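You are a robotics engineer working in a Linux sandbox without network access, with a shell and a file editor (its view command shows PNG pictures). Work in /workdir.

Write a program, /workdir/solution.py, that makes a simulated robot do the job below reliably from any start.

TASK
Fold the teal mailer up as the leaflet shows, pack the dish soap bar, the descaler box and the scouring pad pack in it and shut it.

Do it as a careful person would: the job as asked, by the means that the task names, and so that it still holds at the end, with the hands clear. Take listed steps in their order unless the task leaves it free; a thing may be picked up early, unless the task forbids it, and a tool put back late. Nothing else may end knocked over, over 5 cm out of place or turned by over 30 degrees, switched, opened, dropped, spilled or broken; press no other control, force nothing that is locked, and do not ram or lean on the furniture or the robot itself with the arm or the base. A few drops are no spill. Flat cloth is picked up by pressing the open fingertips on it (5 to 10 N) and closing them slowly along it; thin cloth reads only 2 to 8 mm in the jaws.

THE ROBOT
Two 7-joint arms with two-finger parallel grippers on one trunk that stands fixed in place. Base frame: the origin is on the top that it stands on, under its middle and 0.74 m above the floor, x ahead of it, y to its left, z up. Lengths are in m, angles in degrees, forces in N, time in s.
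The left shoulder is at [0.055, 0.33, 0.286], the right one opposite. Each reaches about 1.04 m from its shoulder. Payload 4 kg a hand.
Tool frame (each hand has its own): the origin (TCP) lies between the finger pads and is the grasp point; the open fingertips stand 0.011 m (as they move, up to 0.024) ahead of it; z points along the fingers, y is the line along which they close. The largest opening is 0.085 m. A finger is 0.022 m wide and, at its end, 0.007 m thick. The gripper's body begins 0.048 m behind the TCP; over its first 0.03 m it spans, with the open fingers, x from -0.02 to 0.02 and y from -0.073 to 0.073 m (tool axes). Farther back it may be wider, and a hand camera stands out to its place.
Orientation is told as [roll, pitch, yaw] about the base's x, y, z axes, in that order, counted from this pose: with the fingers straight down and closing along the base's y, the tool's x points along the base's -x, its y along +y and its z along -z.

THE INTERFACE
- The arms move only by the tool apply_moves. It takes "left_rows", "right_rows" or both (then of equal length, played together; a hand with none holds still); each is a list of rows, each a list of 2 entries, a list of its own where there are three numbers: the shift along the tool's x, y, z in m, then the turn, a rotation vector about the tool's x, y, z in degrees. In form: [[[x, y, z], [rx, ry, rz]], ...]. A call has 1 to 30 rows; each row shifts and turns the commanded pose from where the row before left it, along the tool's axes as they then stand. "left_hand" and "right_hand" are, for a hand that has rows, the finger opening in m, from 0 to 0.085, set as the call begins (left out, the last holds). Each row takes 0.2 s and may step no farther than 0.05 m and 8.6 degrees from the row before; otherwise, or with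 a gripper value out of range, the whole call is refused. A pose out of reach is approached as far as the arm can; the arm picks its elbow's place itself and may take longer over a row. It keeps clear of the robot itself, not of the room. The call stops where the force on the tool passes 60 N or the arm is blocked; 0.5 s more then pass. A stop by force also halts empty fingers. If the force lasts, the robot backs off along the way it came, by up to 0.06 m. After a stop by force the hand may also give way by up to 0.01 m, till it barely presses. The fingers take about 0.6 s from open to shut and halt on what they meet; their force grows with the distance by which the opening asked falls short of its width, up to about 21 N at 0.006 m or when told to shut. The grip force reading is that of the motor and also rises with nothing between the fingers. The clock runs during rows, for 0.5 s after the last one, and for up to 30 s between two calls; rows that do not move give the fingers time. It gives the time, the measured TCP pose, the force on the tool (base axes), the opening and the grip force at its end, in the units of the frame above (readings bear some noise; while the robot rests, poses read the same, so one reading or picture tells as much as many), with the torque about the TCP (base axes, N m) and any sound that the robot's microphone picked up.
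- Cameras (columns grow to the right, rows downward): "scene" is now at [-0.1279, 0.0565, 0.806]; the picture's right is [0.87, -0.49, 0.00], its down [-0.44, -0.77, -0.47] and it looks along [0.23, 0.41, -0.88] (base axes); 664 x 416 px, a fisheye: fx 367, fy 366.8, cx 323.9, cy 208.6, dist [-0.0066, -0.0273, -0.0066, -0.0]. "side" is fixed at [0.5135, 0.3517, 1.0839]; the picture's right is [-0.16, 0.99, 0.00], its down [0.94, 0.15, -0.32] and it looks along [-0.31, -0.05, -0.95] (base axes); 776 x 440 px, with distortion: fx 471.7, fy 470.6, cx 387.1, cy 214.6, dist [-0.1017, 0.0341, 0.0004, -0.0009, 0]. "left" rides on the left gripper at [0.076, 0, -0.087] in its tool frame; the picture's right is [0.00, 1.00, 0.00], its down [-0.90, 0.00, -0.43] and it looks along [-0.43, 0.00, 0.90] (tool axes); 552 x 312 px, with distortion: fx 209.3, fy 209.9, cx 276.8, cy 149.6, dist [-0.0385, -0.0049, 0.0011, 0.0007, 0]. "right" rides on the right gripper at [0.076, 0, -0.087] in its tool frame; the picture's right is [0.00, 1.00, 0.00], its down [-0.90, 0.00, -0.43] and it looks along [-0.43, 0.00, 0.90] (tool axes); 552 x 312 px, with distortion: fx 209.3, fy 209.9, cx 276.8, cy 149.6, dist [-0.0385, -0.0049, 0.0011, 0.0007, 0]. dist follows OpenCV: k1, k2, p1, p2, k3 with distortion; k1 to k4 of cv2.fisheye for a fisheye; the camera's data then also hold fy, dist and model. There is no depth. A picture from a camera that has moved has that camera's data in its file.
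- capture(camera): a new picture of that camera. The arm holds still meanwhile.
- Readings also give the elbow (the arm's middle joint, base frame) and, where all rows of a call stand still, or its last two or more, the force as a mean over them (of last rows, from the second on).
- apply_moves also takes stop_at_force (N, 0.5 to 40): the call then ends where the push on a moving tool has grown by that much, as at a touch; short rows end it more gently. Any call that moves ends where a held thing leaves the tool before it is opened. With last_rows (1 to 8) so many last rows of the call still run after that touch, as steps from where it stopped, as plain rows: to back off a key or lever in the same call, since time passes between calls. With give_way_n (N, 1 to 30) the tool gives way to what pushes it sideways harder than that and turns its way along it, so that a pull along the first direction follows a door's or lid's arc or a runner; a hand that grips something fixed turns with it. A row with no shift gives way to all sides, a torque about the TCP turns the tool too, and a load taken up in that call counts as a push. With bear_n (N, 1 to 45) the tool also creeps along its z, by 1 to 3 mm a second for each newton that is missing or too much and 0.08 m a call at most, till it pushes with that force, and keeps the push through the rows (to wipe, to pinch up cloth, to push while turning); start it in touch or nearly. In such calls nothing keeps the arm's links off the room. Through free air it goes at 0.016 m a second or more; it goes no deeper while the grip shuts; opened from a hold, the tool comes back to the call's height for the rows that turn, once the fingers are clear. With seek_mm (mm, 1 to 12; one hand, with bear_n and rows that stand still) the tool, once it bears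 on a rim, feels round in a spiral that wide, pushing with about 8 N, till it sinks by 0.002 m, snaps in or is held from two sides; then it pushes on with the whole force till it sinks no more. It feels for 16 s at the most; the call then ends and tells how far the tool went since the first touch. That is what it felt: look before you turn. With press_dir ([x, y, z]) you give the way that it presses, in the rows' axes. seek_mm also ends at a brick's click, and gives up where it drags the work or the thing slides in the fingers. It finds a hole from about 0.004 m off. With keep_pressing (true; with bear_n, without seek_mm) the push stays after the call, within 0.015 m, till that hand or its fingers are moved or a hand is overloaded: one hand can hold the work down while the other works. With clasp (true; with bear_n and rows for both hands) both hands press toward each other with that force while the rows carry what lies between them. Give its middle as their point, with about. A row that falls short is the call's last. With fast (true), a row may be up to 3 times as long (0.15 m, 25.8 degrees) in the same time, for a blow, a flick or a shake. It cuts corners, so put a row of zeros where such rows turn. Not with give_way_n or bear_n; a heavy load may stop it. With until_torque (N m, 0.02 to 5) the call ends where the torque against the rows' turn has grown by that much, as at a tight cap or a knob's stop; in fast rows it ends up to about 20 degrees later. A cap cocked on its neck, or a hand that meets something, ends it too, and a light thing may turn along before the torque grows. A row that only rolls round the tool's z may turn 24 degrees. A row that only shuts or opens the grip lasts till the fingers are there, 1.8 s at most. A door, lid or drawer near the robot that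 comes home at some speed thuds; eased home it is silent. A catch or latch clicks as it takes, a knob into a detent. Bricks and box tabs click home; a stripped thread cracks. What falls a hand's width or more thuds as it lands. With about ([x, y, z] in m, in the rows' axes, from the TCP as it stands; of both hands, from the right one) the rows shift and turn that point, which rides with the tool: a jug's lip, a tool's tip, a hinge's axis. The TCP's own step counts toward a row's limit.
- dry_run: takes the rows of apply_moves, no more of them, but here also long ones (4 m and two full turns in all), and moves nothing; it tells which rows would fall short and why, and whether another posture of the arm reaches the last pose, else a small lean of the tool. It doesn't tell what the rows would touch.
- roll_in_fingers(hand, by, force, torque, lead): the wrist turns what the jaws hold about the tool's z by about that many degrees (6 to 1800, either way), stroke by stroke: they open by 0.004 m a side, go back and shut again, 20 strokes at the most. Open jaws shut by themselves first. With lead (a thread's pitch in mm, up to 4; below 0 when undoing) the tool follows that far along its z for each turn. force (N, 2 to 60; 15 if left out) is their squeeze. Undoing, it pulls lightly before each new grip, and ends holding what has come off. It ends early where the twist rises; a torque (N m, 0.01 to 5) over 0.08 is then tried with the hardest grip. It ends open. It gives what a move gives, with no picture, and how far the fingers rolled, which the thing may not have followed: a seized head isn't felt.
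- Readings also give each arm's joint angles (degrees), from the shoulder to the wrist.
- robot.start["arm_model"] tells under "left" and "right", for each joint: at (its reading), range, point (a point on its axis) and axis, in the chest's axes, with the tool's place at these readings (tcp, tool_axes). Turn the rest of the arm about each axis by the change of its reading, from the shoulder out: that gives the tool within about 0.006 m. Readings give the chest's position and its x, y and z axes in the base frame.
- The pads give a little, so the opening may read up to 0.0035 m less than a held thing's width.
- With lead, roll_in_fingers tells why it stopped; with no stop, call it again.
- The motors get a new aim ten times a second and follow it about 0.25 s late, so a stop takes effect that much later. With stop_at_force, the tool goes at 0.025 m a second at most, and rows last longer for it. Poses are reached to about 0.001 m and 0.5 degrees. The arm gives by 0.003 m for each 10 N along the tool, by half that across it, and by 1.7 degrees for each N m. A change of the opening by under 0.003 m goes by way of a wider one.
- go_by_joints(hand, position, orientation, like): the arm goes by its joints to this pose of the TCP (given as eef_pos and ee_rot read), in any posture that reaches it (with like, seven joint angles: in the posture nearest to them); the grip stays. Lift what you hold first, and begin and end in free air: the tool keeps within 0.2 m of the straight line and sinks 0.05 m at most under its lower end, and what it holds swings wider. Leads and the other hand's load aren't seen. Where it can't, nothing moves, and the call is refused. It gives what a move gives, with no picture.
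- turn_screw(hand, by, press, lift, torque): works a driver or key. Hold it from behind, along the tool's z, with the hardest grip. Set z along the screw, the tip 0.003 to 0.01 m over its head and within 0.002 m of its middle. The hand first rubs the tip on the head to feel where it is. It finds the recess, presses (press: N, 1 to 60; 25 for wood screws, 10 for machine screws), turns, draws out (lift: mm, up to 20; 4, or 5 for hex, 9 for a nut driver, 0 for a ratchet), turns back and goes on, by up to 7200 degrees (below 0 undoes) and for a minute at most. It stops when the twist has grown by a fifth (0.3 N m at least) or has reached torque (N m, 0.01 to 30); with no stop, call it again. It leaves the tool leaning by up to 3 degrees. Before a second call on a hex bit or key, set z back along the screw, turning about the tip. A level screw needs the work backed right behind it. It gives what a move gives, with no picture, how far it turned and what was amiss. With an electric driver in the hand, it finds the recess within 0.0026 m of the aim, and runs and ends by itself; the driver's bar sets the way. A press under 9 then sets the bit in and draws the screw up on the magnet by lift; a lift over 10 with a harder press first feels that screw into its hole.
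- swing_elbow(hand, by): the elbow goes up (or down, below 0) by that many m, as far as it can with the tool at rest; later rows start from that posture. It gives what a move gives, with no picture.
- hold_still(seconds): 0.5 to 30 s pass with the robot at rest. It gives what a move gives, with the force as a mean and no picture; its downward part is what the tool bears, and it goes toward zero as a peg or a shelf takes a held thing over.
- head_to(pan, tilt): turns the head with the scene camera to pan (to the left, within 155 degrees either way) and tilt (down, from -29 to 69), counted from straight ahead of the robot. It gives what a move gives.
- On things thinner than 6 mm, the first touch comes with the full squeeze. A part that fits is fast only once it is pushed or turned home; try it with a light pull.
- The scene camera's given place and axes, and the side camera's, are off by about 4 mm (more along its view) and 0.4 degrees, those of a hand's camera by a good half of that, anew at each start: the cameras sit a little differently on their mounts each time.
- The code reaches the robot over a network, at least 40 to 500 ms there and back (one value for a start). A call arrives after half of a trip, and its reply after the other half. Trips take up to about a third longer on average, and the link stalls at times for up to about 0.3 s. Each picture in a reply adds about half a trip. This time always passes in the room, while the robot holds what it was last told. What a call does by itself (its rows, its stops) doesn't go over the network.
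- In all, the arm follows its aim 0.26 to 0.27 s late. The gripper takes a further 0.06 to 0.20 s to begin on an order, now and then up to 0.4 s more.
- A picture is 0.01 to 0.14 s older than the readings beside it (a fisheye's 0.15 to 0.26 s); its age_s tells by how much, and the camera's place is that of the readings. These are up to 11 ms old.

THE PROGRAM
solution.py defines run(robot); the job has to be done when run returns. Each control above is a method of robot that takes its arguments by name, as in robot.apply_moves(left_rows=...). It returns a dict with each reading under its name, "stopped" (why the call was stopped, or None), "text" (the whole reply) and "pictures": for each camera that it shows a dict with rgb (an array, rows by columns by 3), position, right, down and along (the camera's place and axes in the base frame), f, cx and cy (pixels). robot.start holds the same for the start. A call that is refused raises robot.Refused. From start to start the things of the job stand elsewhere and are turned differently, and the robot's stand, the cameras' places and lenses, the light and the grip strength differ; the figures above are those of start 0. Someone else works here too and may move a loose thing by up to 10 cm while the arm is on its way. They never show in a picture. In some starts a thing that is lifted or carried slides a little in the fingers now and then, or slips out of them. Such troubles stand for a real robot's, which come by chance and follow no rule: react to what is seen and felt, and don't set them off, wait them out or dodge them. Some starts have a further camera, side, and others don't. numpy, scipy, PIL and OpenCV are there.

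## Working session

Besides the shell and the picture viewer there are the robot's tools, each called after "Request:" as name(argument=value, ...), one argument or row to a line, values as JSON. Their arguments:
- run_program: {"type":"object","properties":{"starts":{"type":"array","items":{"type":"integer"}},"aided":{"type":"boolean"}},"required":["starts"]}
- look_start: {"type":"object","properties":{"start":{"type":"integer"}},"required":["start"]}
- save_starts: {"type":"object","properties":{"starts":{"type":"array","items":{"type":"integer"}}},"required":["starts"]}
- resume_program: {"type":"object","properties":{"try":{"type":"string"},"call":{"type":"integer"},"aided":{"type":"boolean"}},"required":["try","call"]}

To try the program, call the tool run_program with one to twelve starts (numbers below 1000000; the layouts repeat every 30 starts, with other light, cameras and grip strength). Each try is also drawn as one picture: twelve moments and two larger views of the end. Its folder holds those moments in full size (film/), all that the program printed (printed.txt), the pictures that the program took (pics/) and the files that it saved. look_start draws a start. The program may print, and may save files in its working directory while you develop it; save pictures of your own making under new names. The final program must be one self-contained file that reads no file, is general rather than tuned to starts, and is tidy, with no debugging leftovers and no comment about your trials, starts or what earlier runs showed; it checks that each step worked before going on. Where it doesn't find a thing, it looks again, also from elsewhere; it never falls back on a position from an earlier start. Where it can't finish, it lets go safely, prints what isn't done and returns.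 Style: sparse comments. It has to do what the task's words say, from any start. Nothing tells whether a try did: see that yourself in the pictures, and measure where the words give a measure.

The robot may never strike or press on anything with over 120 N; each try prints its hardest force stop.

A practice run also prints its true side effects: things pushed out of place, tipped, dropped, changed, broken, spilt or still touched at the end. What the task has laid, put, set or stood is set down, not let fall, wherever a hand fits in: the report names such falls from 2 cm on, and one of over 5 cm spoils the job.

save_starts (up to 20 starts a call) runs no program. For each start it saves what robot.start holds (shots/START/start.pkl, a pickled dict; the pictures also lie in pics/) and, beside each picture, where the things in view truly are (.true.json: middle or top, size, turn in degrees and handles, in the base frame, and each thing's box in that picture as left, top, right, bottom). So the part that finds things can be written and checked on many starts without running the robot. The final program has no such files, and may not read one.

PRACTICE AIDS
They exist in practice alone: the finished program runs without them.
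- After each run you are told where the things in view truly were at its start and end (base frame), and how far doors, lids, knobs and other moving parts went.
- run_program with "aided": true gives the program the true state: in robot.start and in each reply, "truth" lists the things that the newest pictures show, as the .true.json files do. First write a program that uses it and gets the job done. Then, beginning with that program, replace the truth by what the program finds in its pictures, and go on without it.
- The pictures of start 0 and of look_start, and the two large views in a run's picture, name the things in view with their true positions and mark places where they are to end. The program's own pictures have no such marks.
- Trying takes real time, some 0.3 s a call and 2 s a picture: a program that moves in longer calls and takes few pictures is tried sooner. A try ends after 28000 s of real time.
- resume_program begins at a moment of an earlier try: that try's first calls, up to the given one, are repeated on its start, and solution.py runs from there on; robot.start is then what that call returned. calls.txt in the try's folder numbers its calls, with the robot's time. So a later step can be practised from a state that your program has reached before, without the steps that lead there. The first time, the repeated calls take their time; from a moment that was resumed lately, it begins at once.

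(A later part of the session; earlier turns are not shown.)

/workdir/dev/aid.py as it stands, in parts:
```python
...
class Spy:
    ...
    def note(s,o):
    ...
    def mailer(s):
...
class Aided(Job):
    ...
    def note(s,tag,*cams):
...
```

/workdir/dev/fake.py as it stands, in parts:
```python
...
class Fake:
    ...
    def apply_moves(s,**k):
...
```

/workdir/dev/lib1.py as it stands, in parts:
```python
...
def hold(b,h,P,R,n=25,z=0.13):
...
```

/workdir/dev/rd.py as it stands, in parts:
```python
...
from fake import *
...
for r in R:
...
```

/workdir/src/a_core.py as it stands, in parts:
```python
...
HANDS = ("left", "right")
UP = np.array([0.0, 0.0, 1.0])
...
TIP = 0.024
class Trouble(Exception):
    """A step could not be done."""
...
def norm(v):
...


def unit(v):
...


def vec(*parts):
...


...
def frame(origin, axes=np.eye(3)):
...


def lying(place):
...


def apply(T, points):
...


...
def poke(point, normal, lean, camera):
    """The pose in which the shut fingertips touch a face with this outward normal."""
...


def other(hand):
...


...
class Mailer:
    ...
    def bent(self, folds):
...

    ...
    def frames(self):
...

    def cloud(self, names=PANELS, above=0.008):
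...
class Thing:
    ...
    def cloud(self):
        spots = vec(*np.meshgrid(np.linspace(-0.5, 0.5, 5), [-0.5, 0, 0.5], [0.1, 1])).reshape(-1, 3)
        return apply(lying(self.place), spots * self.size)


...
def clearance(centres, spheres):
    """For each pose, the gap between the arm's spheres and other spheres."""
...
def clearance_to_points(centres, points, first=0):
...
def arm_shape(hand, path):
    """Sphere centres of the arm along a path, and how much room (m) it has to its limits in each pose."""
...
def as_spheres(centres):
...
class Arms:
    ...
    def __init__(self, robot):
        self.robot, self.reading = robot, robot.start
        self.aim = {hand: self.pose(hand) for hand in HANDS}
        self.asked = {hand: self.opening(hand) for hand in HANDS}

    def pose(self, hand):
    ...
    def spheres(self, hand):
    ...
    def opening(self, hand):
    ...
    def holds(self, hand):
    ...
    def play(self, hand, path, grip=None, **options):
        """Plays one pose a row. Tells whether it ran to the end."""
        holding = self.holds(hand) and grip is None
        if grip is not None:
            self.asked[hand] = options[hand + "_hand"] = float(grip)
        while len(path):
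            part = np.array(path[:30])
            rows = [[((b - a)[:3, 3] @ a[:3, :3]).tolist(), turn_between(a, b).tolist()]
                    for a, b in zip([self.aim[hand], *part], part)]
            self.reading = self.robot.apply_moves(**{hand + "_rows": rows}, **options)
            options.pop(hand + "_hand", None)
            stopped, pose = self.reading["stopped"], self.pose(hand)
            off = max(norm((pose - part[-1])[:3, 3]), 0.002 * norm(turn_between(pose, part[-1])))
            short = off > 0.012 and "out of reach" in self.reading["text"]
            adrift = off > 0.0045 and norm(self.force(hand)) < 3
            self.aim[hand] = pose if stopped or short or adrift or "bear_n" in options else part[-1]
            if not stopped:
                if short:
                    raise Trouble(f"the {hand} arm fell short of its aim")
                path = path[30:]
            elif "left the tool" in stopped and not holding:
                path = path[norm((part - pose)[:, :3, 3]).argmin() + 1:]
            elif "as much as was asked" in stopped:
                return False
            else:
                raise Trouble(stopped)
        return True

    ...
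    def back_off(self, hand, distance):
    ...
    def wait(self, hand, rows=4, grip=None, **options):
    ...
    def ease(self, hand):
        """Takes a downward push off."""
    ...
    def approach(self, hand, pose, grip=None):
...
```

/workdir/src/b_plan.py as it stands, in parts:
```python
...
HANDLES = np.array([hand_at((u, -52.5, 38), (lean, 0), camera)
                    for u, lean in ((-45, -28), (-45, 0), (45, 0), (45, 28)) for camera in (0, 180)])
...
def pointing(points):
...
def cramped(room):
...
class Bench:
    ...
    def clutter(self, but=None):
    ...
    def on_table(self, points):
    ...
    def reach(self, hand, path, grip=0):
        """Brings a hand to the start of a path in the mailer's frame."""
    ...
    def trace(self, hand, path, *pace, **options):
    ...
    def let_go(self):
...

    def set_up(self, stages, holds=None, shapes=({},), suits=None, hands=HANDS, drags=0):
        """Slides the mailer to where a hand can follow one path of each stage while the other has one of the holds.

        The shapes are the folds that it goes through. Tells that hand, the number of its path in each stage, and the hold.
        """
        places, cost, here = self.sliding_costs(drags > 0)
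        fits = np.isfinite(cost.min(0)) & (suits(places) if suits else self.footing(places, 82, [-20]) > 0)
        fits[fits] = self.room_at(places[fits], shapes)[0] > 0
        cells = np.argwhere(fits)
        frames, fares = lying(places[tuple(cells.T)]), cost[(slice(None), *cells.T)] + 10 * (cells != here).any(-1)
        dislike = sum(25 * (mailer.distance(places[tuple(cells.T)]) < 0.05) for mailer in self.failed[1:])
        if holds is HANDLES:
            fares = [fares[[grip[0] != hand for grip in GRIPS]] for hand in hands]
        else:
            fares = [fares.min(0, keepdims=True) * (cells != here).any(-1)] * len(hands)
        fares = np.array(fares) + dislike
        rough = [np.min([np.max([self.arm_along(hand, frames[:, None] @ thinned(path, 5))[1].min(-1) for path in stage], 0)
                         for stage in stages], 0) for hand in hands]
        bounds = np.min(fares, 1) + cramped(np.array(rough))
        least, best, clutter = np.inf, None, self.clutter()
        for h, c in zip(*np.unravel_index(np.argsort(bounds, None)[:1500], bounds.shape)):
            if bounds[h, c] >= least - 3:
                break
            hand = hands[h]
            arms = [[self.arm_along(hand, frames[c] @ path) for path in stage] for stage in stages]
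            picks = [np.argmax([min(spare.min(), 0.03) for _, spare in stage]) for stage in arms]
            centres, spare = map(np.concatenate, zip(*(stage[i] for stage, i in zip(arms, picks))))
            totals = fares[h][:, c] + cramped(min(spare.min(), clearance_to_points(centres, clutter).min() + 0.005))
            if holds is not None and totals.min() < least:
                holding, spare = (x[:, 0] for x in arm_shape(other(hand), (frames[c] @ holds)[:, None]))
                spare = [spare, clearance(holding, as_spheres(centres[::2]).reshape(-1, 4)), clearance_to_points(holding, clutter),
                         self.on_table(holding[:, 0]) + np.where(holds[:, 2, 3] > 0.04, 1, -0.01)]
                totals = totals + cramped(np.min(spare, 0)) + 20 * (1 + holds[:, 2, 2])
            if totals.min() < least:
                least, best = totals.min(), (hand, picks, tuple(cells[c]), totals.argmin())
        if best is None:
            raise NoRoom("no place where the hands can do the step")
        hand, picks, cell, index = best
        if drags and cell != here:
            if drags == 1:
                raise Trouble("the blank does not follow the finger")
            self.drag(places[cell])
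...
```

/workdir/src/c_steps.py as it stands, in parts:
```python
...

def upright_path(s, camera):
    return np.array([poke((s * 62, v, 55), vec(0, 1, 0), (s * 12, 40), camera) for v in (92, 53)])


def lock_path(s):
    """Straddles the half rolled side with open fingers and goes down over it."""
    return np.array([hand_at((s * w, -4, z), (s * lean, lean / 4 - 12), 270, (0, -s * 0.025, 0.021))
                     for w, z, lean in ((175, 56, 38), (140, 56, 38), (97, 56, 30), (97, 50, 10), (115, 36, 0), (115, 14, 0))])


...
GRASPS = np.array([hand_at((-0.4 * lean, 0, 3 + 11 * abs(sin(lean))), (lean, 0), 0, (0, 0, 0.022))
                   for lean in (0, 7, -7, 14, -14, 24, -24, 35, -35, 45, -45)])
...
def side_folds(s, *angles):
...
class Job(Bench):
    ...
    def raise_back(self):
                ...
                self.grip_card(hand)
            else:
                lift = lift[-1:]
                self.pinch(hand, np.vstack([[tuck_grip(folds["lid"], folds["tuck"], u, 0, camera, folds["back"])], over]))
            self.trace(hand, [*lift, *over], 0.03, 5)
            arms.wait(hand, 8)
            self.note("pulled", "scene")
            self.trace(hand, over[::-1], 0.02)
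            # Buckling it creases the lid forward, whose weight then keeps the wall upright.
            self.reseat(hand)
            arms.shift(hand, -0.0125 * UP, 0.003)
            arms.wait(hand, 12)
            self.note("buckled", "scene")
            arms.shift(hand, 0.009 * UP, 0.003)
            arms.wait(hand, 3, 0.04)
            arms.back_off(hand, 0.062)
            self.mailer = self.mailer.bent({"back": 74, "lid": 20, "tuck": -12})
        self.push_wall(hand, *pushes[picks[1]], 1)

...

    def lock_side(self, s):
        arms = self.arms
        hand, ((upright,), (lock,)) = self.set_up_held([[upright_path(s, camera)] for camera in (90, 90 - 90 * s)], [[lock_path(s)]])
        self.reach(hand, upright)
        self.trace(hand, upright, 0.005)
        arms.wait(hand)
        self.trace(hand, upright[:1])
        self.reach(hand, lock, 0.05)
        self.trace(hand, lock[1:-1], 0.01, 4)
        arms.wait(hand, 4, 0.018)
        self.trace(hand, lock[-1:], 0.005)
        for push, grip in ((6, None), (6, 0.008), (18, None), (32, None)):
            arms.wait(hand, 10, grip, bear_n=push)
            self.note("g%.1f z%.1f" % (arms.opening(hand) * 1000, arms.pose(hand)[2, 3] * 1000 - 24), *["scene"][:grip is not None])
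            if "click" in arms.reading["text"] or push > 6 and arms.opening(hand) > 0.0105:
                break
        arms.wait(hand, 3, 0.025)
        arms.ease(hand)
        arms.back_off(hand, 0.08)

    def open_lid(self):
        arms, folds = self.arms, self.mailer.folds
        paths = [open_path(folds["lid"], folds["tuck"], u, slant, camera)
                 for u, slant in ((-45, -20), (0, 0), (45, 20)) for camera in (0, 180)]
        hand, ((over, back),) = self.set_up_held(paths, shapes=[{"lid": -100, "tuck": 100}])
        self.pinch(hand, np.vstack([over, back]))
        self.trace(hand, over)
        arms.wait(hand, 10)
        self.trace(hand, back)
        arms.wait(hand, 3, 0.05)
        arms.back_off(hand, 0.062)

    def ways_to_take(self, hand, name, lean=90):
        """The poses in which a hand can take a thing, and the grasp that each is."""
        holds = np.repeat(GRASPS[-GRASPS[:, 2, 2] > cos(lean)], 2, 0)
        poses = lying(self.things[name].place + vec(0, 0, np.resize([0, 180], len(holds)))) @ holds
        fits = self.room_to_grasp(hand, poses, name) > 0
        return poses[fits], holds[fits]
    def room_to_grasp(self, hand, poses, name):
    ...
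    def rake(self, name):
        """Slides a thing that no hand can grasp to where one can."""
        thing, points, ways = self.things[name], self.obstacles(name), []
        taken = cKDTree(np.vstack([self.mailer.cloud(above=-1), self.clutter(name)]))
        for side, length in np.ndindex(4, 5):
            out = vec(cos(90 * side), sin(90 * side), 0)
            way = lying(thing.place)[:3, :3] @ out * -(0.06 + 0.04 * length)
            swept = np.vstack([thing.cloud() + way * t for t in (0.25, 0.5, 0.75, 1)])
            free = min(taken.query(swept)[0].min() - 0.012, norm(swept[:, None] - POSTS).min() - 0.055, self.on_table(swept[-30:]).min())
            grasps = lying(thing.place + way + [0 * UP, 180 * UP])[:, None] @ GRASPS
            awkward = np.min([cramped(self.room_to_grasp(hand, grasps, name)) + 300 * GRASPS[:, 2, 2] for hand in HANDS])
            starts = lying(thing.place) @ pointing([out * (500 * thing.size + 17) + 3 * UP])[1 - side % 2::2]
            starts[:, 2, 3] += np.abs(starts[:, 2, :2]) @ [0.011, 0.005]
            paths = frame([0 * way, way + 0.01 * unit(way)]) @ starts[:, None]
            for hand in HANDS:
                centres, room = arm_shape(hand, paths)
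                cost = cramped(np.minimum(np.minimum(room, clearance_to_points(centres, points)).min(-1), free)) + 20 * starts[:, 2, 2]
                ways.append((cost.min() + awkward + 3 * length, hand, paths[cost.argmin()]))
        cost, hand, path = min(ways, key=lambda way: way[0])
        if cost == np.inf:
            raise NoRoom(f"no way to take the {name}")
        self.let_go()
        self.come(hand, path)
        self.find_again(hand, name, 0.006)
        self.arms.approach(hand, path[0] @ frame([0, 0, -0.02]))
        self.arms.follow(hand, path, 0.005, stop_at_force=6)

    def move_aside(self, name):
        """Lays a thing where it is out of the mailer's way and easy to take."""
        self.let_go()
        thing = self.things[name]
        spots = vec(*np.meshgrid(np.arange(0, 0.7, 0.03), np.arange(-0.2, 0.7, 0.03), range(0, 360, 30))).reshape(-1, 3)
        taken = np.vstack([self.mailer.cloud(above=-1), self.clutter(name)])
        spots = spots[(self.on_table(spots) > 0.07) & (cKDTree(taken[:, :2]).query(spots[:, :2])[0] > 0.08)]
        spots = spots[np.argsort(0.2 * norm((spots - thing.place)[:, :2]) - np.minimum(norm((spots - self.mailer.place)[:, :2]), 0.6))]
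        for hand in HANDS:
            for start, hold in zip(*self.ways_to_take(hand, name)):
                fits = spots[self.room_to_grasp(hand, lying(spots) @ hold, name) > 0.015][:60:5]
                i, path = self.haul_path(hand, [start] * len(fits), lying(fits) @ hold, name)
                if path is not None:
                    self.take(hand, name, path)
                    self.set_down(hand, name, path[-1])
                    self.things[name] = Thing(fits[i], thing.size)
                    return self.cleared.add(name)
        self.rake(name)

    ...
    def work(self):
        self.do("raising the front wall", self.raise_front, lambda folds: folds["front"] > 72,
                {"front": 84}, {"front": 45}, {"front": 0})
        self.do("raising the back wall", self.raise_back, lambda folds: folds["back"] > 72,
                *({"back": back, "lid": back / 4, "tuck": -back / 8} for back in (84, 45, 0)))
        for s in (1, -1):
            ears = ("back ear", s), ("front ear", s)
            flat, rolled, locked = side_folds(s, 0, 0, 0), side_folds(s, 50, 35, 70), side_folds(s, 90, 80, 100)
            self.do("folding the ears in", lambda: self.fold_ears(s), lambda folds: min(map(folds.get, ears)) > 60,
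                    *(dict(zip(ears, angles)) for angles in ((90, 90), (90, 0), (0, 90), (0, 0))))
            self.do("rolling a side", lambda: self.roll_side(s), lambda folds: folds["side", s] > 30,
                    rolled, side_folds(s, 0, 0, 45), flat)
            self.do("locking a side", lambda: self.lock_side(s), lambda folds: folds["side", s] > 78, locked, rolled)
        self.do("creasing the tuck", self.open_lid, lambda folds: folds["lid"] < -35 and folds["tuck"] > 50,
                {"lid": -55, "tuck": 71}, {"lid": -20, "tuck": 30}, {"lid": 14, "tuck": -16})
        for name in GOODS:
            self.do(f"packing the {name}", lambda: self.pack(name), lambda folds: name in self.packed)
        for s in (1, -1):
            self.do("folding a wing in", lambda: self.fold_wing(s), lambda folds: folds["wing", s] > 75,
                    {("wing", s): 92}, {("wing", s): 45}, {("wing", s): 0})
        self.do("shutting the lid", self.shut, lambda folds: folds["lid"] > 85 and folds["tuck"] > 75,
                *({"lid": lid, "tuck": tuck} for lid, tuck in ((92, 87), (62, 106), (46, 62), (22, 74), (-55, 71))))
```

```bash
cd /workdir && dev/lg 49 1,200 | sed -n 22,42p; dev/lg 34 1,200 | sed -n 24,44p; python3 dev/rd.py 49 l 1257 1420 | head -70
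```

```text
== rolling a side
carry left 16 [ 0.315 -0.196 79. ]
 see #226 t416 M317,-196,79 fr=84 ba=73
set_up l 317 -196 79 [0] 0.041 (([-56., -52., 59.]), ([-0.47, -0. ]), 180)
 see #235 t430 M317,-196,79 fr=90
tilted #239 t436 l0.7,-0.2,0.2 R0.1,-0.7,0.3 M317,-198,79 tilt7 s-=6
lifted #243 t442 l1.6,-0.2,0.8 R-0.3,0.1,-0.3 M318,-196,79 s+=39 t+=9 i+=8 s-=1
stood #246 t447 l2.6,0.7,-0.0 R-2.7,-0.6,-0.5 M318,-197,79 ba=62 fe+=90 be+=90 w+=81 s+=90 t+=0 i+=-2
rolled #249 t456 l-5.9,2.5,13.7 R3.8,-1.3,-2.4 M318,-195,79 ba=58 w+=59 t+=64 i+=95
 see #256 t464 M317,-196,79 ba=64 fe+=88 be+=79 s+=50 t+=34 i+=53
== locking a side
carry right 4 [ 0.317 -0.221 415. ]
 see #274 t493 M317,-196,79 fr=84
set_up l 317 -221 55 [1, 0] 0.03 (([-45., -52., 62.]), ([-0., -0.]), 180)
 see #289 t522 M315,-222,55 fr=90 ba=66 w+=54
 see #302 t546 M315,-222,55 ba=76 w+=24 s+=41 t+=32 i+=50
g18.2 z10.6 #307 t560 l-3.1,-0.4,5.1 R3.2,0.1,0.4 M316,-221,55 fe+=90 be+=90 s+=90 t+=51 i+=121
g11.5 z10.4 #309 t563 l-0.5,0.0,6.1 R2.9,-0.2,0.1 M316,-222,55 t+=54 i+=124
g10.7 z10.2 #310 t566 l0.4,1.9,17.3 R2.6,-0.2,0.1 M316,-222,55 t+=56
 see #319 t578 M315,-222,55 fe+=88 be+=79 s+=52 t+=35 i+=74
set_up l 315 -222 55 [1, 0] 0.031 (([-45., -52., 62.]), ([-0., -0.]), 180)
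== rolling a side
carry left 6 [ 0.17 -0.139 251. ]
carry left 11 [ 0.12 -0.164 191. ]
 see #236 t403 M171,-137,-109 fr=83 ba=73
set_up r 120 -164 191 [0] 0.009 (([-56., -52., 59.]), ([-0.47, -0. ]), 180)
 see #252 t435 M120,-164,-169 fr=90
tilted #256 t440 l1.2,-0.7,1.5 R0.2,0.7,0.3 M121,-163,-169 tilt7 s-=6
lifted #260 t446 l-1.1,0.0,-1.2 R1.3,-0.1,0.1 M120,-164,-169 tilt1 s+=39 t+=9 i+=8 s-=1
stood #263 t450 l-3.2,-0.2,0.2 R2.6,-0.0,-0.9 M122,-164,-169 tilt1 ba=68 fe+=90 be+=90 w+=78 s+=90 t+=-3 i+=-5
rolled #266 t458 l5.9,-1.9,-2.7 R-11.0,5.0,24.9 M116,-163,-170 li=17 w+=70 t+=79 i+=81
 see #274 t469 M120,-164,-169 tilt1 fe+=88 be+=80 w+=66 s+=54 t+=48 i+=48
== locking a side
carry left 30 [ 0.245 -0.039 -37. ]
 see #292 t496 M120,-163,-169 fr=83 ba=70 tu=-7
set_up r 245 -39 -397 [1, 0] 0.024 (([-45., -52., 62.]), ([-0., -0.]), 180)
 see #307 t534 M243,-38,-37 fr=90 ba=68 w+=52 t+=45 i+=45
 see #317 t549 M244,-39,-37 tilt1 ba=78 li=13 w+=26 s+=43
g18.4 z10.5 #322 t562 l3.0,0.0,-0.1 R-3.6,-0.2,5.2 M244,-39,-37 fe+=90 be+=90 w+=32 s+=90 t+=61 i+=113
g9.7 z10.1 #324 t564 l3.0,-0.1,0.0 R-2.1,-0.9,5.5 M244,-39,-37 t+=59 i+=120
g9.1 z9.8 #325 t567 l3.1,0.3,-0.0 R-1.6,-4.2,16.8 M244,-38,-37 
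g9.1 z8.9 #326 t570 l3.0,0.5,-0.1 R-1.6,-8.2,29.8 M244,-38,-37 t+=62 i+=118
1260 45.2 -52.6 38.9 | g 40.0 F -0.6 -0.4 -0.6 
1261 74.4 -51.8 93.8 | g 40.0 F 0.8 -0.4 -0.2 
1262 74.8 -52.9 153.9 | g 40.0 F -0.3 -0.3 0.0 
1265 74.8 -53.0 153.8 | g 40.0 F 0.3 0.1 -0.1 
1266 74.8 -52.9 153.7 | g 0.0 F -0.2 -0.7 -0.5 
1269 253.8 -80.7 114.7 | g 0.0 F -1.0 -0.6 -0.1 
1273 541.8 49.9 87.4 | g 0.0 F 0.1 0.5 0.1 
1275 648.6 139.0 93.7 | g 0.0 F 0.3 -0.0 0.6 
1277 648.5 138.8 93.6 | g 0.0 F 0.6 -0.1 -0.7 
1279 648.0 138.3 79.0 | g 66.2 F 0.3 0.6 0.0 
1281 652.6 158.4 32.4 | g 66.2 F 0.2 -0.4 0.0 
1282 653.3 166.1 14.1 | g 66.2 F -0.5 -0.3 0.6 row 6 (
1284 652.6 167.6 100.9 | g 66.2 F -0.1 -0.1 -0.4 
1285 652.4 167.5 101.5 | g 66.2 F -0.3 0.0 0.1 
1288 652.4 167.5 101.5 | g 66.2 F 0.5 0.4 0.3 
1289 652.4 167.5 101.5 | g 66.2 F -0.5 -1.0 0.7 
1290 652.3 167.5 101.5 | g 66.2 F -0.3 -0.3 0.2 
1291 652.4 167.5 101.4 | g 0.1 F 0.3 -0.0 -0.7 
1294 146.4 30.3 242.0 | g 0.1 F 0.6 -0.2 -0.1 
1296 146.8 29.9 242.5 | g 0.1 F 0.1 0.2 1.0 
1299 146.8 29.9 242.4 | g 0.1 F 0.1 1.0 0.4 
1302 692.5 162.6 103.5 | g 0.1 F -0.3 -0.2 -0.1 
1304 692.4 162.5 103.1 | g 0.1 F -0.1 -0.4 -0.6 
1306 692.3 163.0 72.6 | g 65.7 F 0.5 -0.9 -0.1 
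1308 700.4 190.8 32.5 | g 65.7 F 0.1 0.2 -0.2 
1310 707.1 206.8 8.7 | g 65.7 F 0.4 -0.2 0.0 
1312 706.9 206.5 8.8 | g 47.0 F -0.5 -0.2 4.1 
1313 705.6 206.1 19.5 | g 47.0 F 0.3 0.3 -0.6 
1319 580.4 138.4 22.5 | g 47.0 F 1.2 -0.0 0.2 
1321 580.6 139.6 8.8 | g 47.0 F 0.3 0.7 0.5 row 9 (
1323 580.6 139.6 8.8 | g 60.5 F 0.4 1.4 -0.1 
1325 578.3 81.9 91.7 | g 60.5 F 0.4 -0.6 -0.7 
1326 578.3 82.0 91.7 | g 60.5 F 0.9 -0.0 0.3 
1327 578.3 82.0 91.7 | g 60.5 F -0.1 1.0 -0.5 
1328 578.3 82.0 91.7 | g 60.5 F 0.1 0.9 -0.8 
1329 579.9 82.2 105.7 | g 60.5 F 0.6 -0.0 -0.9 
1331 579.7 82.0 105.5 | g 0.0 F 0.9 0.9 -0.5 
1333 146.9 30.0 242.5 | g 0.0 F -0.3 0.9 0.1 
1334 147.0 30.0 242.3 | g 0.0 F -0.2 0.2 0.1 
1337 147.0 30.0 242.3 | g 0.0 F -0.7 -0.2 -1.1 
1341 459.2 207.2 82.0 | g 0.0 F -0.2 -0.5 -0.5 
1344 653.7 286.9 93.2 | g 0.0 F 0.8 -0.1 0.1 
1345 653.7 287.0 93.4 | g 0.0 F 0.3 0.1 0.2 
1347 646.9 312.0 25.9 | g 0.0 F -0.8 -0.3 0.3 
1348 652.2 318.4 16.3 | g 0.0 F -0.2 0.7 -0.8 row 5 (
1349 652.1 318.4 16.4 | g 0.0 F 0.1 1.1 0.0 
1350 652.1 318.4 16.4 | g 0.0 F 0.8 1.4 -0.1 
1352 652.1 318.4 16.4 | g 0.0 F -0.1 0.1 -0.4 
1353 652.7 284.4 100.1 | g 0.0 F 0.6 -0.6 0.3 
1356 406.0 177.9 98.2 | g 0.0 F -0.2 0.2 -0.3 
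1360 147.2 29.4 242.1 | g 0.0 F -0.2 -0.2 -0.4 
1361 147.3 29.6 242.2 | g 0.0 F 0.3 0.8 0.5 
1363 147.3 29.6 242.1 | g 0.0 F 0.0 1.1 0.4 
1367 459.5 204.7 82.2 | g 0.0 F -1.2 -0.6 0.7 
1370 654.2 285.0 93.7 | g 0.0 F 1.0 0.3 -0.1 
1371 654.2 284.9 93.6 | g 0.0 F 0.2 0.4 0.6 
1373 647.1 309.8 25.4 | g 0.0 F -0.1 -0.3 0.1 
1375 650.1 312.4 19.0 | g 0.0 F 0.1 0.5 0.7 row 4 (
1376 650.1 312.5 19.0 | g 0.0 F -1.2 0.1 0.7 
1377 650.1 312.5 19.0 | g 0.0 F -0.3 -1.0 0.8 
1378 650.1 312.5 19.0 | g 0.0 F -0.4 0.6 0.7 
1380 649.2 281.5 102.1 | g 0.0 F -0.2 0.3 -0.1 
1383 404.0 175.4 99.6 | g 0.0 F -0.3 0.1 -0.4 
1386 146.7 30.1 242.3 | g 0.0 F -0.7 -1.0 0.2 
1387 147.0 30.1 242.4 | g 0.0 F -0.5 0.5 0.3 
1390 147.0 30.1 242.4 | g 0.0 F -0.4 0.3 -0.8 
1393 326.3 139.5 117.2 | g 0.0 F 1.5 0.6 0.2 
1396 543.1 241.8 78.5 | g 0.0 F 0.3 0.6 -0.1 
1397 653.9 284.8 93.5 | g 0.0 F 0.9 -0.1 0.5 
1399 653.6 284.8 93.4 | g 0.0 F -0.2 1.2 0.0 
```

```bash
cd /workdir && for s in 34 49 33 51; do dev/lg $s 1,30 | grep -o 'li=[-0-9]*' | tr '\n' ' '; echo; done
python3 - <<'E'
import re
p='src/a_core.py';s=open(p).read()
s=s.replace("np.linspace(-0.5, 0.5, 5), [-0.5, 0, 0.5], [0.1, 1]","np.linspace(-0.5, 0.5, 9), np.linspace(-0.5, 0.5, 5), [0.1, 1]")
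s=s.replace("self.robot, self.reading = robot, robot.start\n","self.robot, self.reading, self.clicks = robot, robot.start, 0\n")
s=s.replace("""            options.pop(hand + "_hand", None)
""","""            self.clicks += self.reading["text"].count("click")
            options.pop(hand + "_hand", None)
""")
open(p,'w').write(s)

p='src/b_plan.py';s=open(p).read()
s=s.replace('''    def set_up(self, stages, holds=None, shapes=({},), suits=None, hands=HANDS, drags=0):
        """Slides the mailer to where a hand can follow one path of each stage while the other has one of the holds.

        The shapes are the folds that it goes through. Tells that hand, the number of its path in each stage, and the hold.
        """''','''    def room_beside(self, hand, paths, spheres):
        centres, room = arm_shape(hand, paths)
        return np.min([room, clearance(centres, spheres), clearance_to_points(centres, self.clutter())], 0).min(-1)

    def set_up(self, stages, holds=None, shapes=({},), suits=None, hands=HANDS, drags=0, helps=None):
        """Slides the mailer to where a hand can follow one path of each stage while the other has one of the holds.

        The shapes are the folds that it goes through; the helps are paths of which the other hand must manage one at the end.
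        Tells the working hand, the number of its path in each stage, and the hold.
        """''')
s=s.replace('''        bounds = np.min(fares, 1) + cramped(np.array(rough))
''','''        bounds = np.min(fares, 1) + cramped(np.array(rough))
        if helps is not None:
            bounds += [cramped(np.max([arm_shape(other(hand), frames[:, None] @ path)[1].min(-1) for path in helps], 0)) for hand in hands]
''')
s=s.replace('''            if holds is not None and totals.min() < least:
                holding, spare = (x[:, 0] for x in arm_shape(other(hand), (frames[c] @ holds)[:, None]))
                spare = [spare, clearance(holding, as_spheres(centres[::2]).reshape(-1, 4)), clearance_to_points(holding, clutter),
                         self.on_table(holding[:, 0]) + np.where(holds[:, 2, 3] > 0.04, 1, -0.01)]
                totals = totals + cramped(np.min(spare, 0)) + 20 * (1 + holds[:, 2, 2])
''','''            if helps is not None and totals.min() < least:
                totals = totals + cramped(self.room_beside(other(hand), frames[c] @ helps, as_spheres(centres[-1])).max())
            if holds is not None and totals.min() < least:
                poses = frames[c] @ holds
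                spare = self.room_beside(other(hand), poses[:, None], as_spheres(centres[::2]).reshape(-1, 4))
                ground = self.on_table(poses[:, :3, 3]) + np.where(holds[:, 2, 3] > 0.04, 1, -0.01)
                totals = totals + cramped(np.minimum(spare, ground)) + 20 * (1 + holds[:, 2, 2])
''').replace("self.on_table(poses[:, :3, 3]) + np.where","self.on_table(apply(poses, [[0, 0, TIP]])[:, 0]) + np.where")
open(p,'w').write(s)

p='src/c_steps.py';s=open(p).read()
a=s.index("def upright_path");b=s.index("def lock_path")
s=s[:a]+'''def upright_paths(s, leans):
    """Ways to push the back wall upright from behind."""
    return np.array([[poke((s * 48, v, 55), vec(0, 1, 0), (s * lean, 40), camera) for v in (92, 52.5)]
                     for lean in leans for camera in (90, 0, 180)])


'''+s[b:]
a=s.index("            # Buckling it creases");b=s.index("            arms.wait(hand, 3, 0.04)\n            arms.back_off(hand, 0.062)\n            self.mailer = self.mailer.bent({\"back\": 74")
s=s[:a]+s[b:]
s=s.replace('{"back": 74, "lid": 20, "tuck": -12}','{"back": 72, "lid": 5, "tuck": -7}').replace('"lid": back / 4, "tuck": -back / 8} for back in (84, 45, 0)','"lid": back / 20, "tuck": -back / 10} for back in (80, 45, 0)').replace('folds["back"] > 72','folds["back"] > 68').replace('{"lid": 14, "tuck": -16}','{"lid": 4, "tuck": -8}')
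a=s.index("    def lock_side");b=s.index("    def open_lid")
s=s[:a]+'''    def lock_side(self, s):
        """The tabs latch only with the back wall upright, and until one side is locked it takes a hand to keep it so."""
        arms, uprights, lock = self.arms, upright_paths(s, [0]), lock_path(s)
        props = upright_paths(s, [0, -25]) if s == 1 or self.failed else None
        hand, (pick, _), _ = self.set_up([uprights, [lock]], HANDLES, helps=props)
        self.reach(hand, uprights[pick])
        self.trace(hand, uprights[pick], 0.005)
        arms.wait(hand)
        self.trace(hand, uprights[pick, :1])
        self.mailer = self.mailer.bent({"back": 84})
        self.reach(hand, lock, 0.05)
        self.trace(hand, lock[1:-1], 0.01, 4)
        arms.wait(hand, 4, 0.018)
        self.trace(hand, lock[-1:], 0.005)
        arms.wait(hand, 4, 0.008)
        self.mailer = self.mailer.bent(side_folds(s, 90, 80, 100))
        self.note("clamped g%.1f" % (arms.opening(hand) * 1000), "scene")
        if props is not None:
            self.let_go()
            self.holder, self.hold = hand, lock[-1]
            prop = props[np.minimum(self.room_beside(other(hand), self.mailer.frame @ props, arms.spheres(hand)), 0.03).argmax()]
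            self.reach(other(hand), prop)
            self.trace(other(hand), prop, 0.003, stop_at_force=7)
            self.note("propped", "scene")
        for push in (8, 18, 32):
            arms.wait(hand, 10, bear_n=push)
            self.note("g%.1f z%.1f" % (arms.opening(hand) * 1000, arms.pose(hand)[2, 3] * 1000 - 24))
            if "click" in arms.reading["text"] or push > 8 and arms.opening(hand) > 0.0105:
                break
        if props is not None:
            self.trace(other(hand), prop[:1])
            self.holder = self.hold = None
        arms.wait(hand, 3, 0.07)
        arms.ease(hand)
        arms.back_off(hand, 0.08)

'''+s[b:]
s=s.replace('''pointing([out * (500 * thing.size + 17) + 3 * UP])[1 - side % 2::2]
            starts[:, 2, 3] += np.abs(starts[:, 2, :2]) @ [0.011, 0.005]
            paths = frame([0 * way, way + 0.01 * unit(way)]) @ starts[:, None]
''','''pointing([out * (500 * thing.size + 7) + 3 * UP])[1 - side % 2::2]
            starts[:, 2, 3] += np.abs(starts[:, 2, :2]) @ [0.011, 0.005]
            starts[:, :3, 3] += np.outer(0.022 * np.minimum(starts[:, :3, 2] @ unit(way), 0), unit(way))
            paths = frame([-0.01 * unit(way), way]) @ starts[:, None]
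''').replace("self.on_table(swept[-30:])","self.on_table(thing.cloud() + way)")
s=s.replace("self.arms.approach(hand, path[0] @ frame([0, 0, -0.02]))","self.arms.approach(hand, frame(0.025 * UP) @ path[0])")
open(p,'w').write(s)
E
dev/mk e30; (dev/fk 0,1,2,3,4,5,6,7,8,9,10,11,12,13,14 15,16,17,18,19,20,21,22,23,24,25,26,27,28,29) | cut -c1-330
```

```text
li=5 li=37 li=18 li=11 li=15 
li=7 li=40 li=20 li=11 li=17 
li=6 li=35 li=17 li=10 li=15 li=13 
li=6 li=36 li=18 li=10 li=15 li=13 
0 |rafr d L26 |raba c L18 |foea c R24 |rosi c L41 |losi c R29 |foea c L23 |rosi c R41 |losi c R26 |crtu c R88 |padi L55 |pade L55 |pasc L55 |fowi c L47 |fowi c R45 |shli c R39 <DONE 0.0>
1 |rafr d L14 |raba c R18 |foea c R24 |rosi c c R26 |losi c R47 |foea c R24 |rosi R41 |losi c R46 |crtu R80 |padi R45 |pade <rake right descaler box [0.17 0.01 0.  ]> <aside descaler box [0.18 0.24 3.  ]> R49 |pasc c L25 |fowi c L31 |fowi R30 |shli c R33 <DONE 0.0>
2 |rafr d d L29 |raba c R18 |foea c R23 |rosi c R27 |losi R25 |foea c R24 |rosi R41 |losi c R28 |crtu R76 |padi R82 |pade R100 |pasc L35 |fowi c R33 |fowi L103 |shli R15 <DONE 0.0>
3 |rafr d R14 |raba c R18 |foea c R24 |rosi c R38 |losi c R47 |foea c L24 |rosi c L35 |losi c L40 |crtu L107 |padi c L30 |pade R64 |pasc L23 |fowi c R28 |fowi L84 |shli c R26 <DONE 0.0>
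4 |rafr d d d R14 |raba c R14 |foea c R24 |rosi c c R7 |losi R30 |foea c R24 |rosi c R41 |losi c R22 |crtu R83 |padi L66 |pade L61 |pasc R48 |fowi c R62 |fowi c L28 |shli c R35 <DONE 0.0>
5 |rafr d d R14 |raba c R18 |foea c R24 |rosi c R25 |losi c R30 |foea c L24 |rosi c L34 |losi c L26 |crtu L107 |padi <aside dish soap bar [  0.12   0.25 300.  ]> c R37 |pade R31 |pasc L33 |fowi c L37 |fowi c R27 |shli c R47 <DONE 0.0>
6 |rafr d d R14 |raba c R18 |foea c R24 |rosi c L41 |losi c L34 |foea c R24 |rosi R41 |losi c R41 |crtu R82 |padi R52 |pade c L27 |pasc R34 |fowi c L47 |fowi c R40 |shli c R26 <DONE 0.0>
7 |rafr d d d R14 |raba c R18 |foea c R23 |rosi c R24 |losi c c L31 |foea c R24 |rosi R41 |losi c R46 |crtu R81 |padi R32 |pade L19 |pasc L15 |fowi c L53 |fowi R35 |shli c R24 <DONE 0.0>
8 |rafr d <aside descaler box [  0.48   0.31 270.  ]> d R14 |raba c R18 |foea c R24 |rosi c c R1 |losi c R10 <locking a side: no free way for the right arm> |foea c R24 |rosi R41 |losi c L25 |crtu L55 |padi R55 |pade L44 |pasc R70 |fowi c R33 |fowi c L32 |shli R16 <DONE 0.0>
9 |rafr d d R10 |raba c R18 |foea c R24 |rosi c c R33 |losi R25 |foea c R24 |rosi R41 |losi c R25 |crtu R77 |padi L82 |pade L99 |pasc L115 |fowi c L66 |fowi c R45 |shli c R33 <DONE 0.0>
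10 |rafr d d R14 |raba c R18 |foea c R24 |rosi c R36 |losi R25 |foea c R24 |rosi R41 |losi c R31 |crtu R80 |padi L48 |pade L48 |pasc L48 |fowi c R31 <folding a wing in: no free way for the right arm> |fowi c R30 |shli c R27 <DONE 0.0>
11 |rafr d d d R18 |raba c R18 |foea c R24 |rosi c c R31 |losi R36 |foea c R24 |rosi R41 |losi c R27 |crtu R76 |padi <rake right dish soap bar [ 0.05 -0.01  0.  ]> <aside dish soap bar [  0.09   0.22 174.  ]> <aside dish soap bar [  0.06   0.22 150.  ]> <aside dish soap bar [  0.03   0.22 300.  ]> c R66 |pade R65 |pasc R69 |fowi
12 |rafr d d d R14 |raba c R18 |foea c R24 |rosi c c R25 |losi c R44 |foea c L24 |rosi c L23 |losi c L35 |crtu L107 |padi L53 |pade R16 |pasc L45 |fowi R47 |fowi L22 |shli c L30 <DONE 0.0>
13 |rafr d R14 |raba c R18 |foea c R24 |rosi c L32 |losi c L37 |foea c R24 |rosi R41 |losi c R34 |crtu R82 |padi <aside dish soap bar [  0.06   0.22 330.  ]> <aside dish soap bar [  0.09   0.22 300.  ]> R70 |pade R48 |pasc c L26 |fowi c L26 |fowi R37 |shli c R26 <DONE 0.0>
14 |rafr d d R14 |raba c R18 |foea c R24 |rosi c c R41 |losi c R26 |foea c R24 |rosi c R41 |losi c R12 |crtu R99 |padi L82 |pade L99 |pasc R108 |fowi c L55 |fowi c R66 |shli c R66 <DONE 0.0>
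488.0 s
15 |rafr d R14 |raba c R18 |foea c R24 |rosi c L36 |losi c L34 |foea c R24 |rosi R33 |losi c R42 |crtu c R80 |padi R51 |pade c L31 |pasc L28 |fowi c R61 |fowi L70 |shli c R24 <DONE 0.0>
16 <aside dish soap bar [0.39 0.37 0.  ]> |rafr d d d R14 |raba c R18 |foea c R24 |rosi c c R2 |losi c R11 |foea c R24 |rosi R41 |losi c L19 |crtu c L53 |padi L38 |pade L37 |pasc R82 |fowi c R49 |fowi c L35 |shli R24 <DONE 0.0>
17 |rafr d d R14 |raba c R18 |foea c R24 |rosi c L30 |losi c L28 |foea c R22 |rosi R41 |losi c R37 |crtu R82 |padi L30 |pade R46 |pasc L24 |fowi c L41 |fowi R33 |shli c R25 <DONE 0.0>
18 |rafr d R14 |raba c R18 |foea c R22 |rosi c c R26 |losi c R39 |foea c R24 |rosi R41 |losi c R43 |crtu R82 |padi R41 |pade L13 |pasc c L33 |fowi c L32 |fowi c R34 |shli c R29 <DONE 0.0>
19 |rafr d d L14 |raba c R18 |foea c R24 |rosi c c R31 |losi R24 |foea c R24 |rosi R41 |losi c L25 |crtu L95 |padi <aside scouring pad pack [0.18 0.13 0.  ]> <rake left dish soap bar [0.05 0.   0.  ]> <aside dish soap bar [ 0.07  0.18 93.  ]> c R26 <AssertionError(([0.0473908030362182, 0.027101372203165826, -0.002798024836300665
20 |rafr d L30 |raba c R18 |foea c R24 |rosi c c R41 |losi c R24 |foea c L24 |rosi c R38 |losi c R26 |crtu R81 |padi L53 |pade L83 |pasc L99 |fowi c R66 |fowi L21 |shli c R28 <DONE 0.0>
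21 |rafr d R5 |raba c R18 |foea c R24 |rosi c R27 |losi c R38 |foea c L24 |rosi c L26 |losi c L25 |crtu L107 |padi R30 |pade L11 |pasc <rake left scouring pad pack [ 0.01 -0.1   0.  ]> <aside scouring pad pack [  0.11  -0.11 -87.  ]> c L28 |fowi R30 |fowi L15 |shli c R24 <DONE 0.0>
22 |rafr d d R21 |raba c R18 |foea c R24 |rosi c R23 |losi c R25 |foea c L24 |rosi c L23 |losi c L25 |crtu L107 |padi <rake right dish soap bar [0.07 0.07 0.  ]> <aside dish soap bar [ 0.23  0.34 45.  ]> R18 |pade L27 |pasc R19 |fowi R41 |fowi L35 |shli c L26 <DONE 0.0>
23 |rafr d R14 |raba c R18 |foea c R24 |rosi c c L31 |losi c L26 |foea c R24 |rosi R41 |losi c R52 |crtu R82 |padi R44 |pade R47 |pasc L25 |fowi c L34 |fowi c R37 |shli c R25 <DONE 0.0>
24 |rafr d d L31 |raba c R18 |foea c R24 |rosi c L26 |losi c R24 |foea c R24 |rosi c R29 |losi c L23 |crtu L55 |padi L65 |pade L76 |pasc R74 |fowi R50 |fowi L103 |shli c R31 <DONE 0.0>
25 |rafr d d L31 |raba c R18 |foea c R24 |rosi c c R41 |losi c R29 |foea c L24 |rosi c R41 |losi c R29 |crtu R82 |padi L34 |pade L45 |pasc <aside scouring pad pack [0.15 0.43 0.  ]> <aside scouring pad pack [ 0.15  0.43 30.  ]> |fowi c R31 |fowi L103 |shli c R30 <DONE 0.0>
26 |rafr d L14 |raba c R18 |foea c R24 |rosi c L41 |losi c c R31 |foea c R24 |rosi R41 |losi c R32 |crtu c R81 |padi c L30 |pade R56 |pasc <rake right scouring pad pack [0.17 0.01 0.  ]> <aside scouring pad pack [   0.18    0.24 -176.  ]> R60 |fowi L23 |fowi R35 |shli c R30 <DONE 0.0>
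27 |rafr d R11 |raba c R18 |foea c R24 |rosi c R26 |losi c R41 |foea c L24 |rosi c L25 |losi c L32 |crtu L107 |padi L28 |pade R32 |pasc L22 |fowi R25 |fowi L22 |shli c R27 <DONE 0.0>
28 |rafr d d R14 |raba c R18 |foea c R24 |rosi c L41 |losi c L26 |foea c R24 |rosi R41 |losi c R25 |crtu c R79 |padi R49 |pade c L28 |pasc R20 |fowi c R64 |fowi L70 |shli c R25 <DONE 0.0>
29 |rafr d R10 |raba c R18 |foea c R24 |rosi c R41 |losi c R27 |foea c L24 |rosi c R36 |losi c R42 |crtu c R80 |padi L81 |pade L100 |pasc <rake right scouring pad pack [0.17 0.03 0.  ]> <aside scouring pad pack [ 0.21  0.26 11.  ]> R48 |fowi c L69 |fowi c R29 |shli c R57 <DONE 0.0>
446.6 s
```

```bash
cd /workdir && python3 - <<'E'
p='src/a_core.py';s=open(p).read()
s=s.replace('''            self.reading = self.robot.apply_moves(**{hand + "_rows": rows}, **options)
''','''            try:
                self.reading = self.robot.apply_moves(**{hand + "_rows": rows}, **options)
            except self.robot.Refused as refusal:
                raise Trouble(str(refusal)) from None
''')
open(p,'w').write(s)
p='src/c_steps.py';s=open(p).read()
s=s.replace('''        spots = spots[np.argsort(0.2 * norm((spots - thing.place)[:, :2]) - np.minimum(norm((spots - self.mailer.place)[:, :2]), 0.6))]
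''','''        spots = spots[np.max([self.room_to_grasp(hand, lying(spots + turn * UP) @ GRASPS[0], name) for hand in HANDS for turn in (0, 180)], 0) > 0.02]
        merit = -norm(spots[:, :2] - (0.3, 0)) if name == self.wanted else np.minimum(norm((spots - self.mailer.place)[:, :2]), 0.6)
        spots = spots[np.argsort(0.2 * norm((spots - thing.place)[:, :2]) - merit)]
''')
open(p,'w').write(s)
E
dev/mk e30; (dev/fk 11,13,25,5 19,8,16,1) | sed 's/|foea.*crtu//' | cut -c1-430
```

```text
11 |rafr d d d R18 |raba c R18  R76 |padi <rake right dish soap bar [ 0.05 -0.01  0.  ]> <aside dish soap bar [  0.09   0.22 174.  ]> <aside dish soap bar [  0.12   0.04 180.  ]> L31 |pade R92 |pasc R96 |fowi c R25 |fowi L103 |shli R14 <DONE 0.0>
13 |rafr d R14 |raba c R18  R82 |padi <aside dish soap bar [  0.18   0.1  300.  ]> c L33 |pade R48 |pasc L26 |fowi c L26 |fowi R37 |shli c R26 <DONE 0.0>
25 |rafr d d L31 |raba c R18  R82 |padi L34 |pade L45 |pasc <aside scouring pad pack [0.24 0.1  0.  ]> |fowi c R31 |fowi L103 |shli c R30 <DONE 0.0>
5 |rafr d d R14 |raba c R18  L107 |padi <aside dish soap bar [  0.15  -0.02 270.  ]> L14 |pade R25 |pasc c L33 |fowi R22 |fowi L22 |shli R11 <DONE 0.0>
138.5 s
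19 |rafr d d L14 |raba c R18  L95 |padi <aside scouring pad pack [  0.18   0.13 240.  ]> <rake left dish soap bar [0.05 0.   0.  ]> <aside dish soap bar [ 0.07  0.18 93.  ]> c R31 |pade R30 |pasc R29 |fowi R31 |fowi c L86 |shli c L49 <DONE 0.0>
8 |rafr d <aside descaler box [  0.48   0.31 300.  ]> d R14 |raba c R18  L55 |padi R55 |pade L44 |pasc R70 |fowi c R33 |fowi c L32 |shli R16 <DONE 0.0>
16 <aside dish soap bar [  0.39   0.37 270.  ]> |rafr d d d R14 |raba c R18  c L53 |padi L38 |pade L37 |pasc R82 |fowi c R49 |fowi c L35 |shli R24 <DONE 0.0>
1 |rafr d L14 |raba c R18  R80 |padi R45 |pade <rake right descaler box [0.17 0.01 0.  ]> <aside descaler box [0.18 0.24 3.  ]> R49 |pasc c L25 |fowi c L31 |fowi R30 |shli c R33 <DONE 0.0>
147.9 s
```

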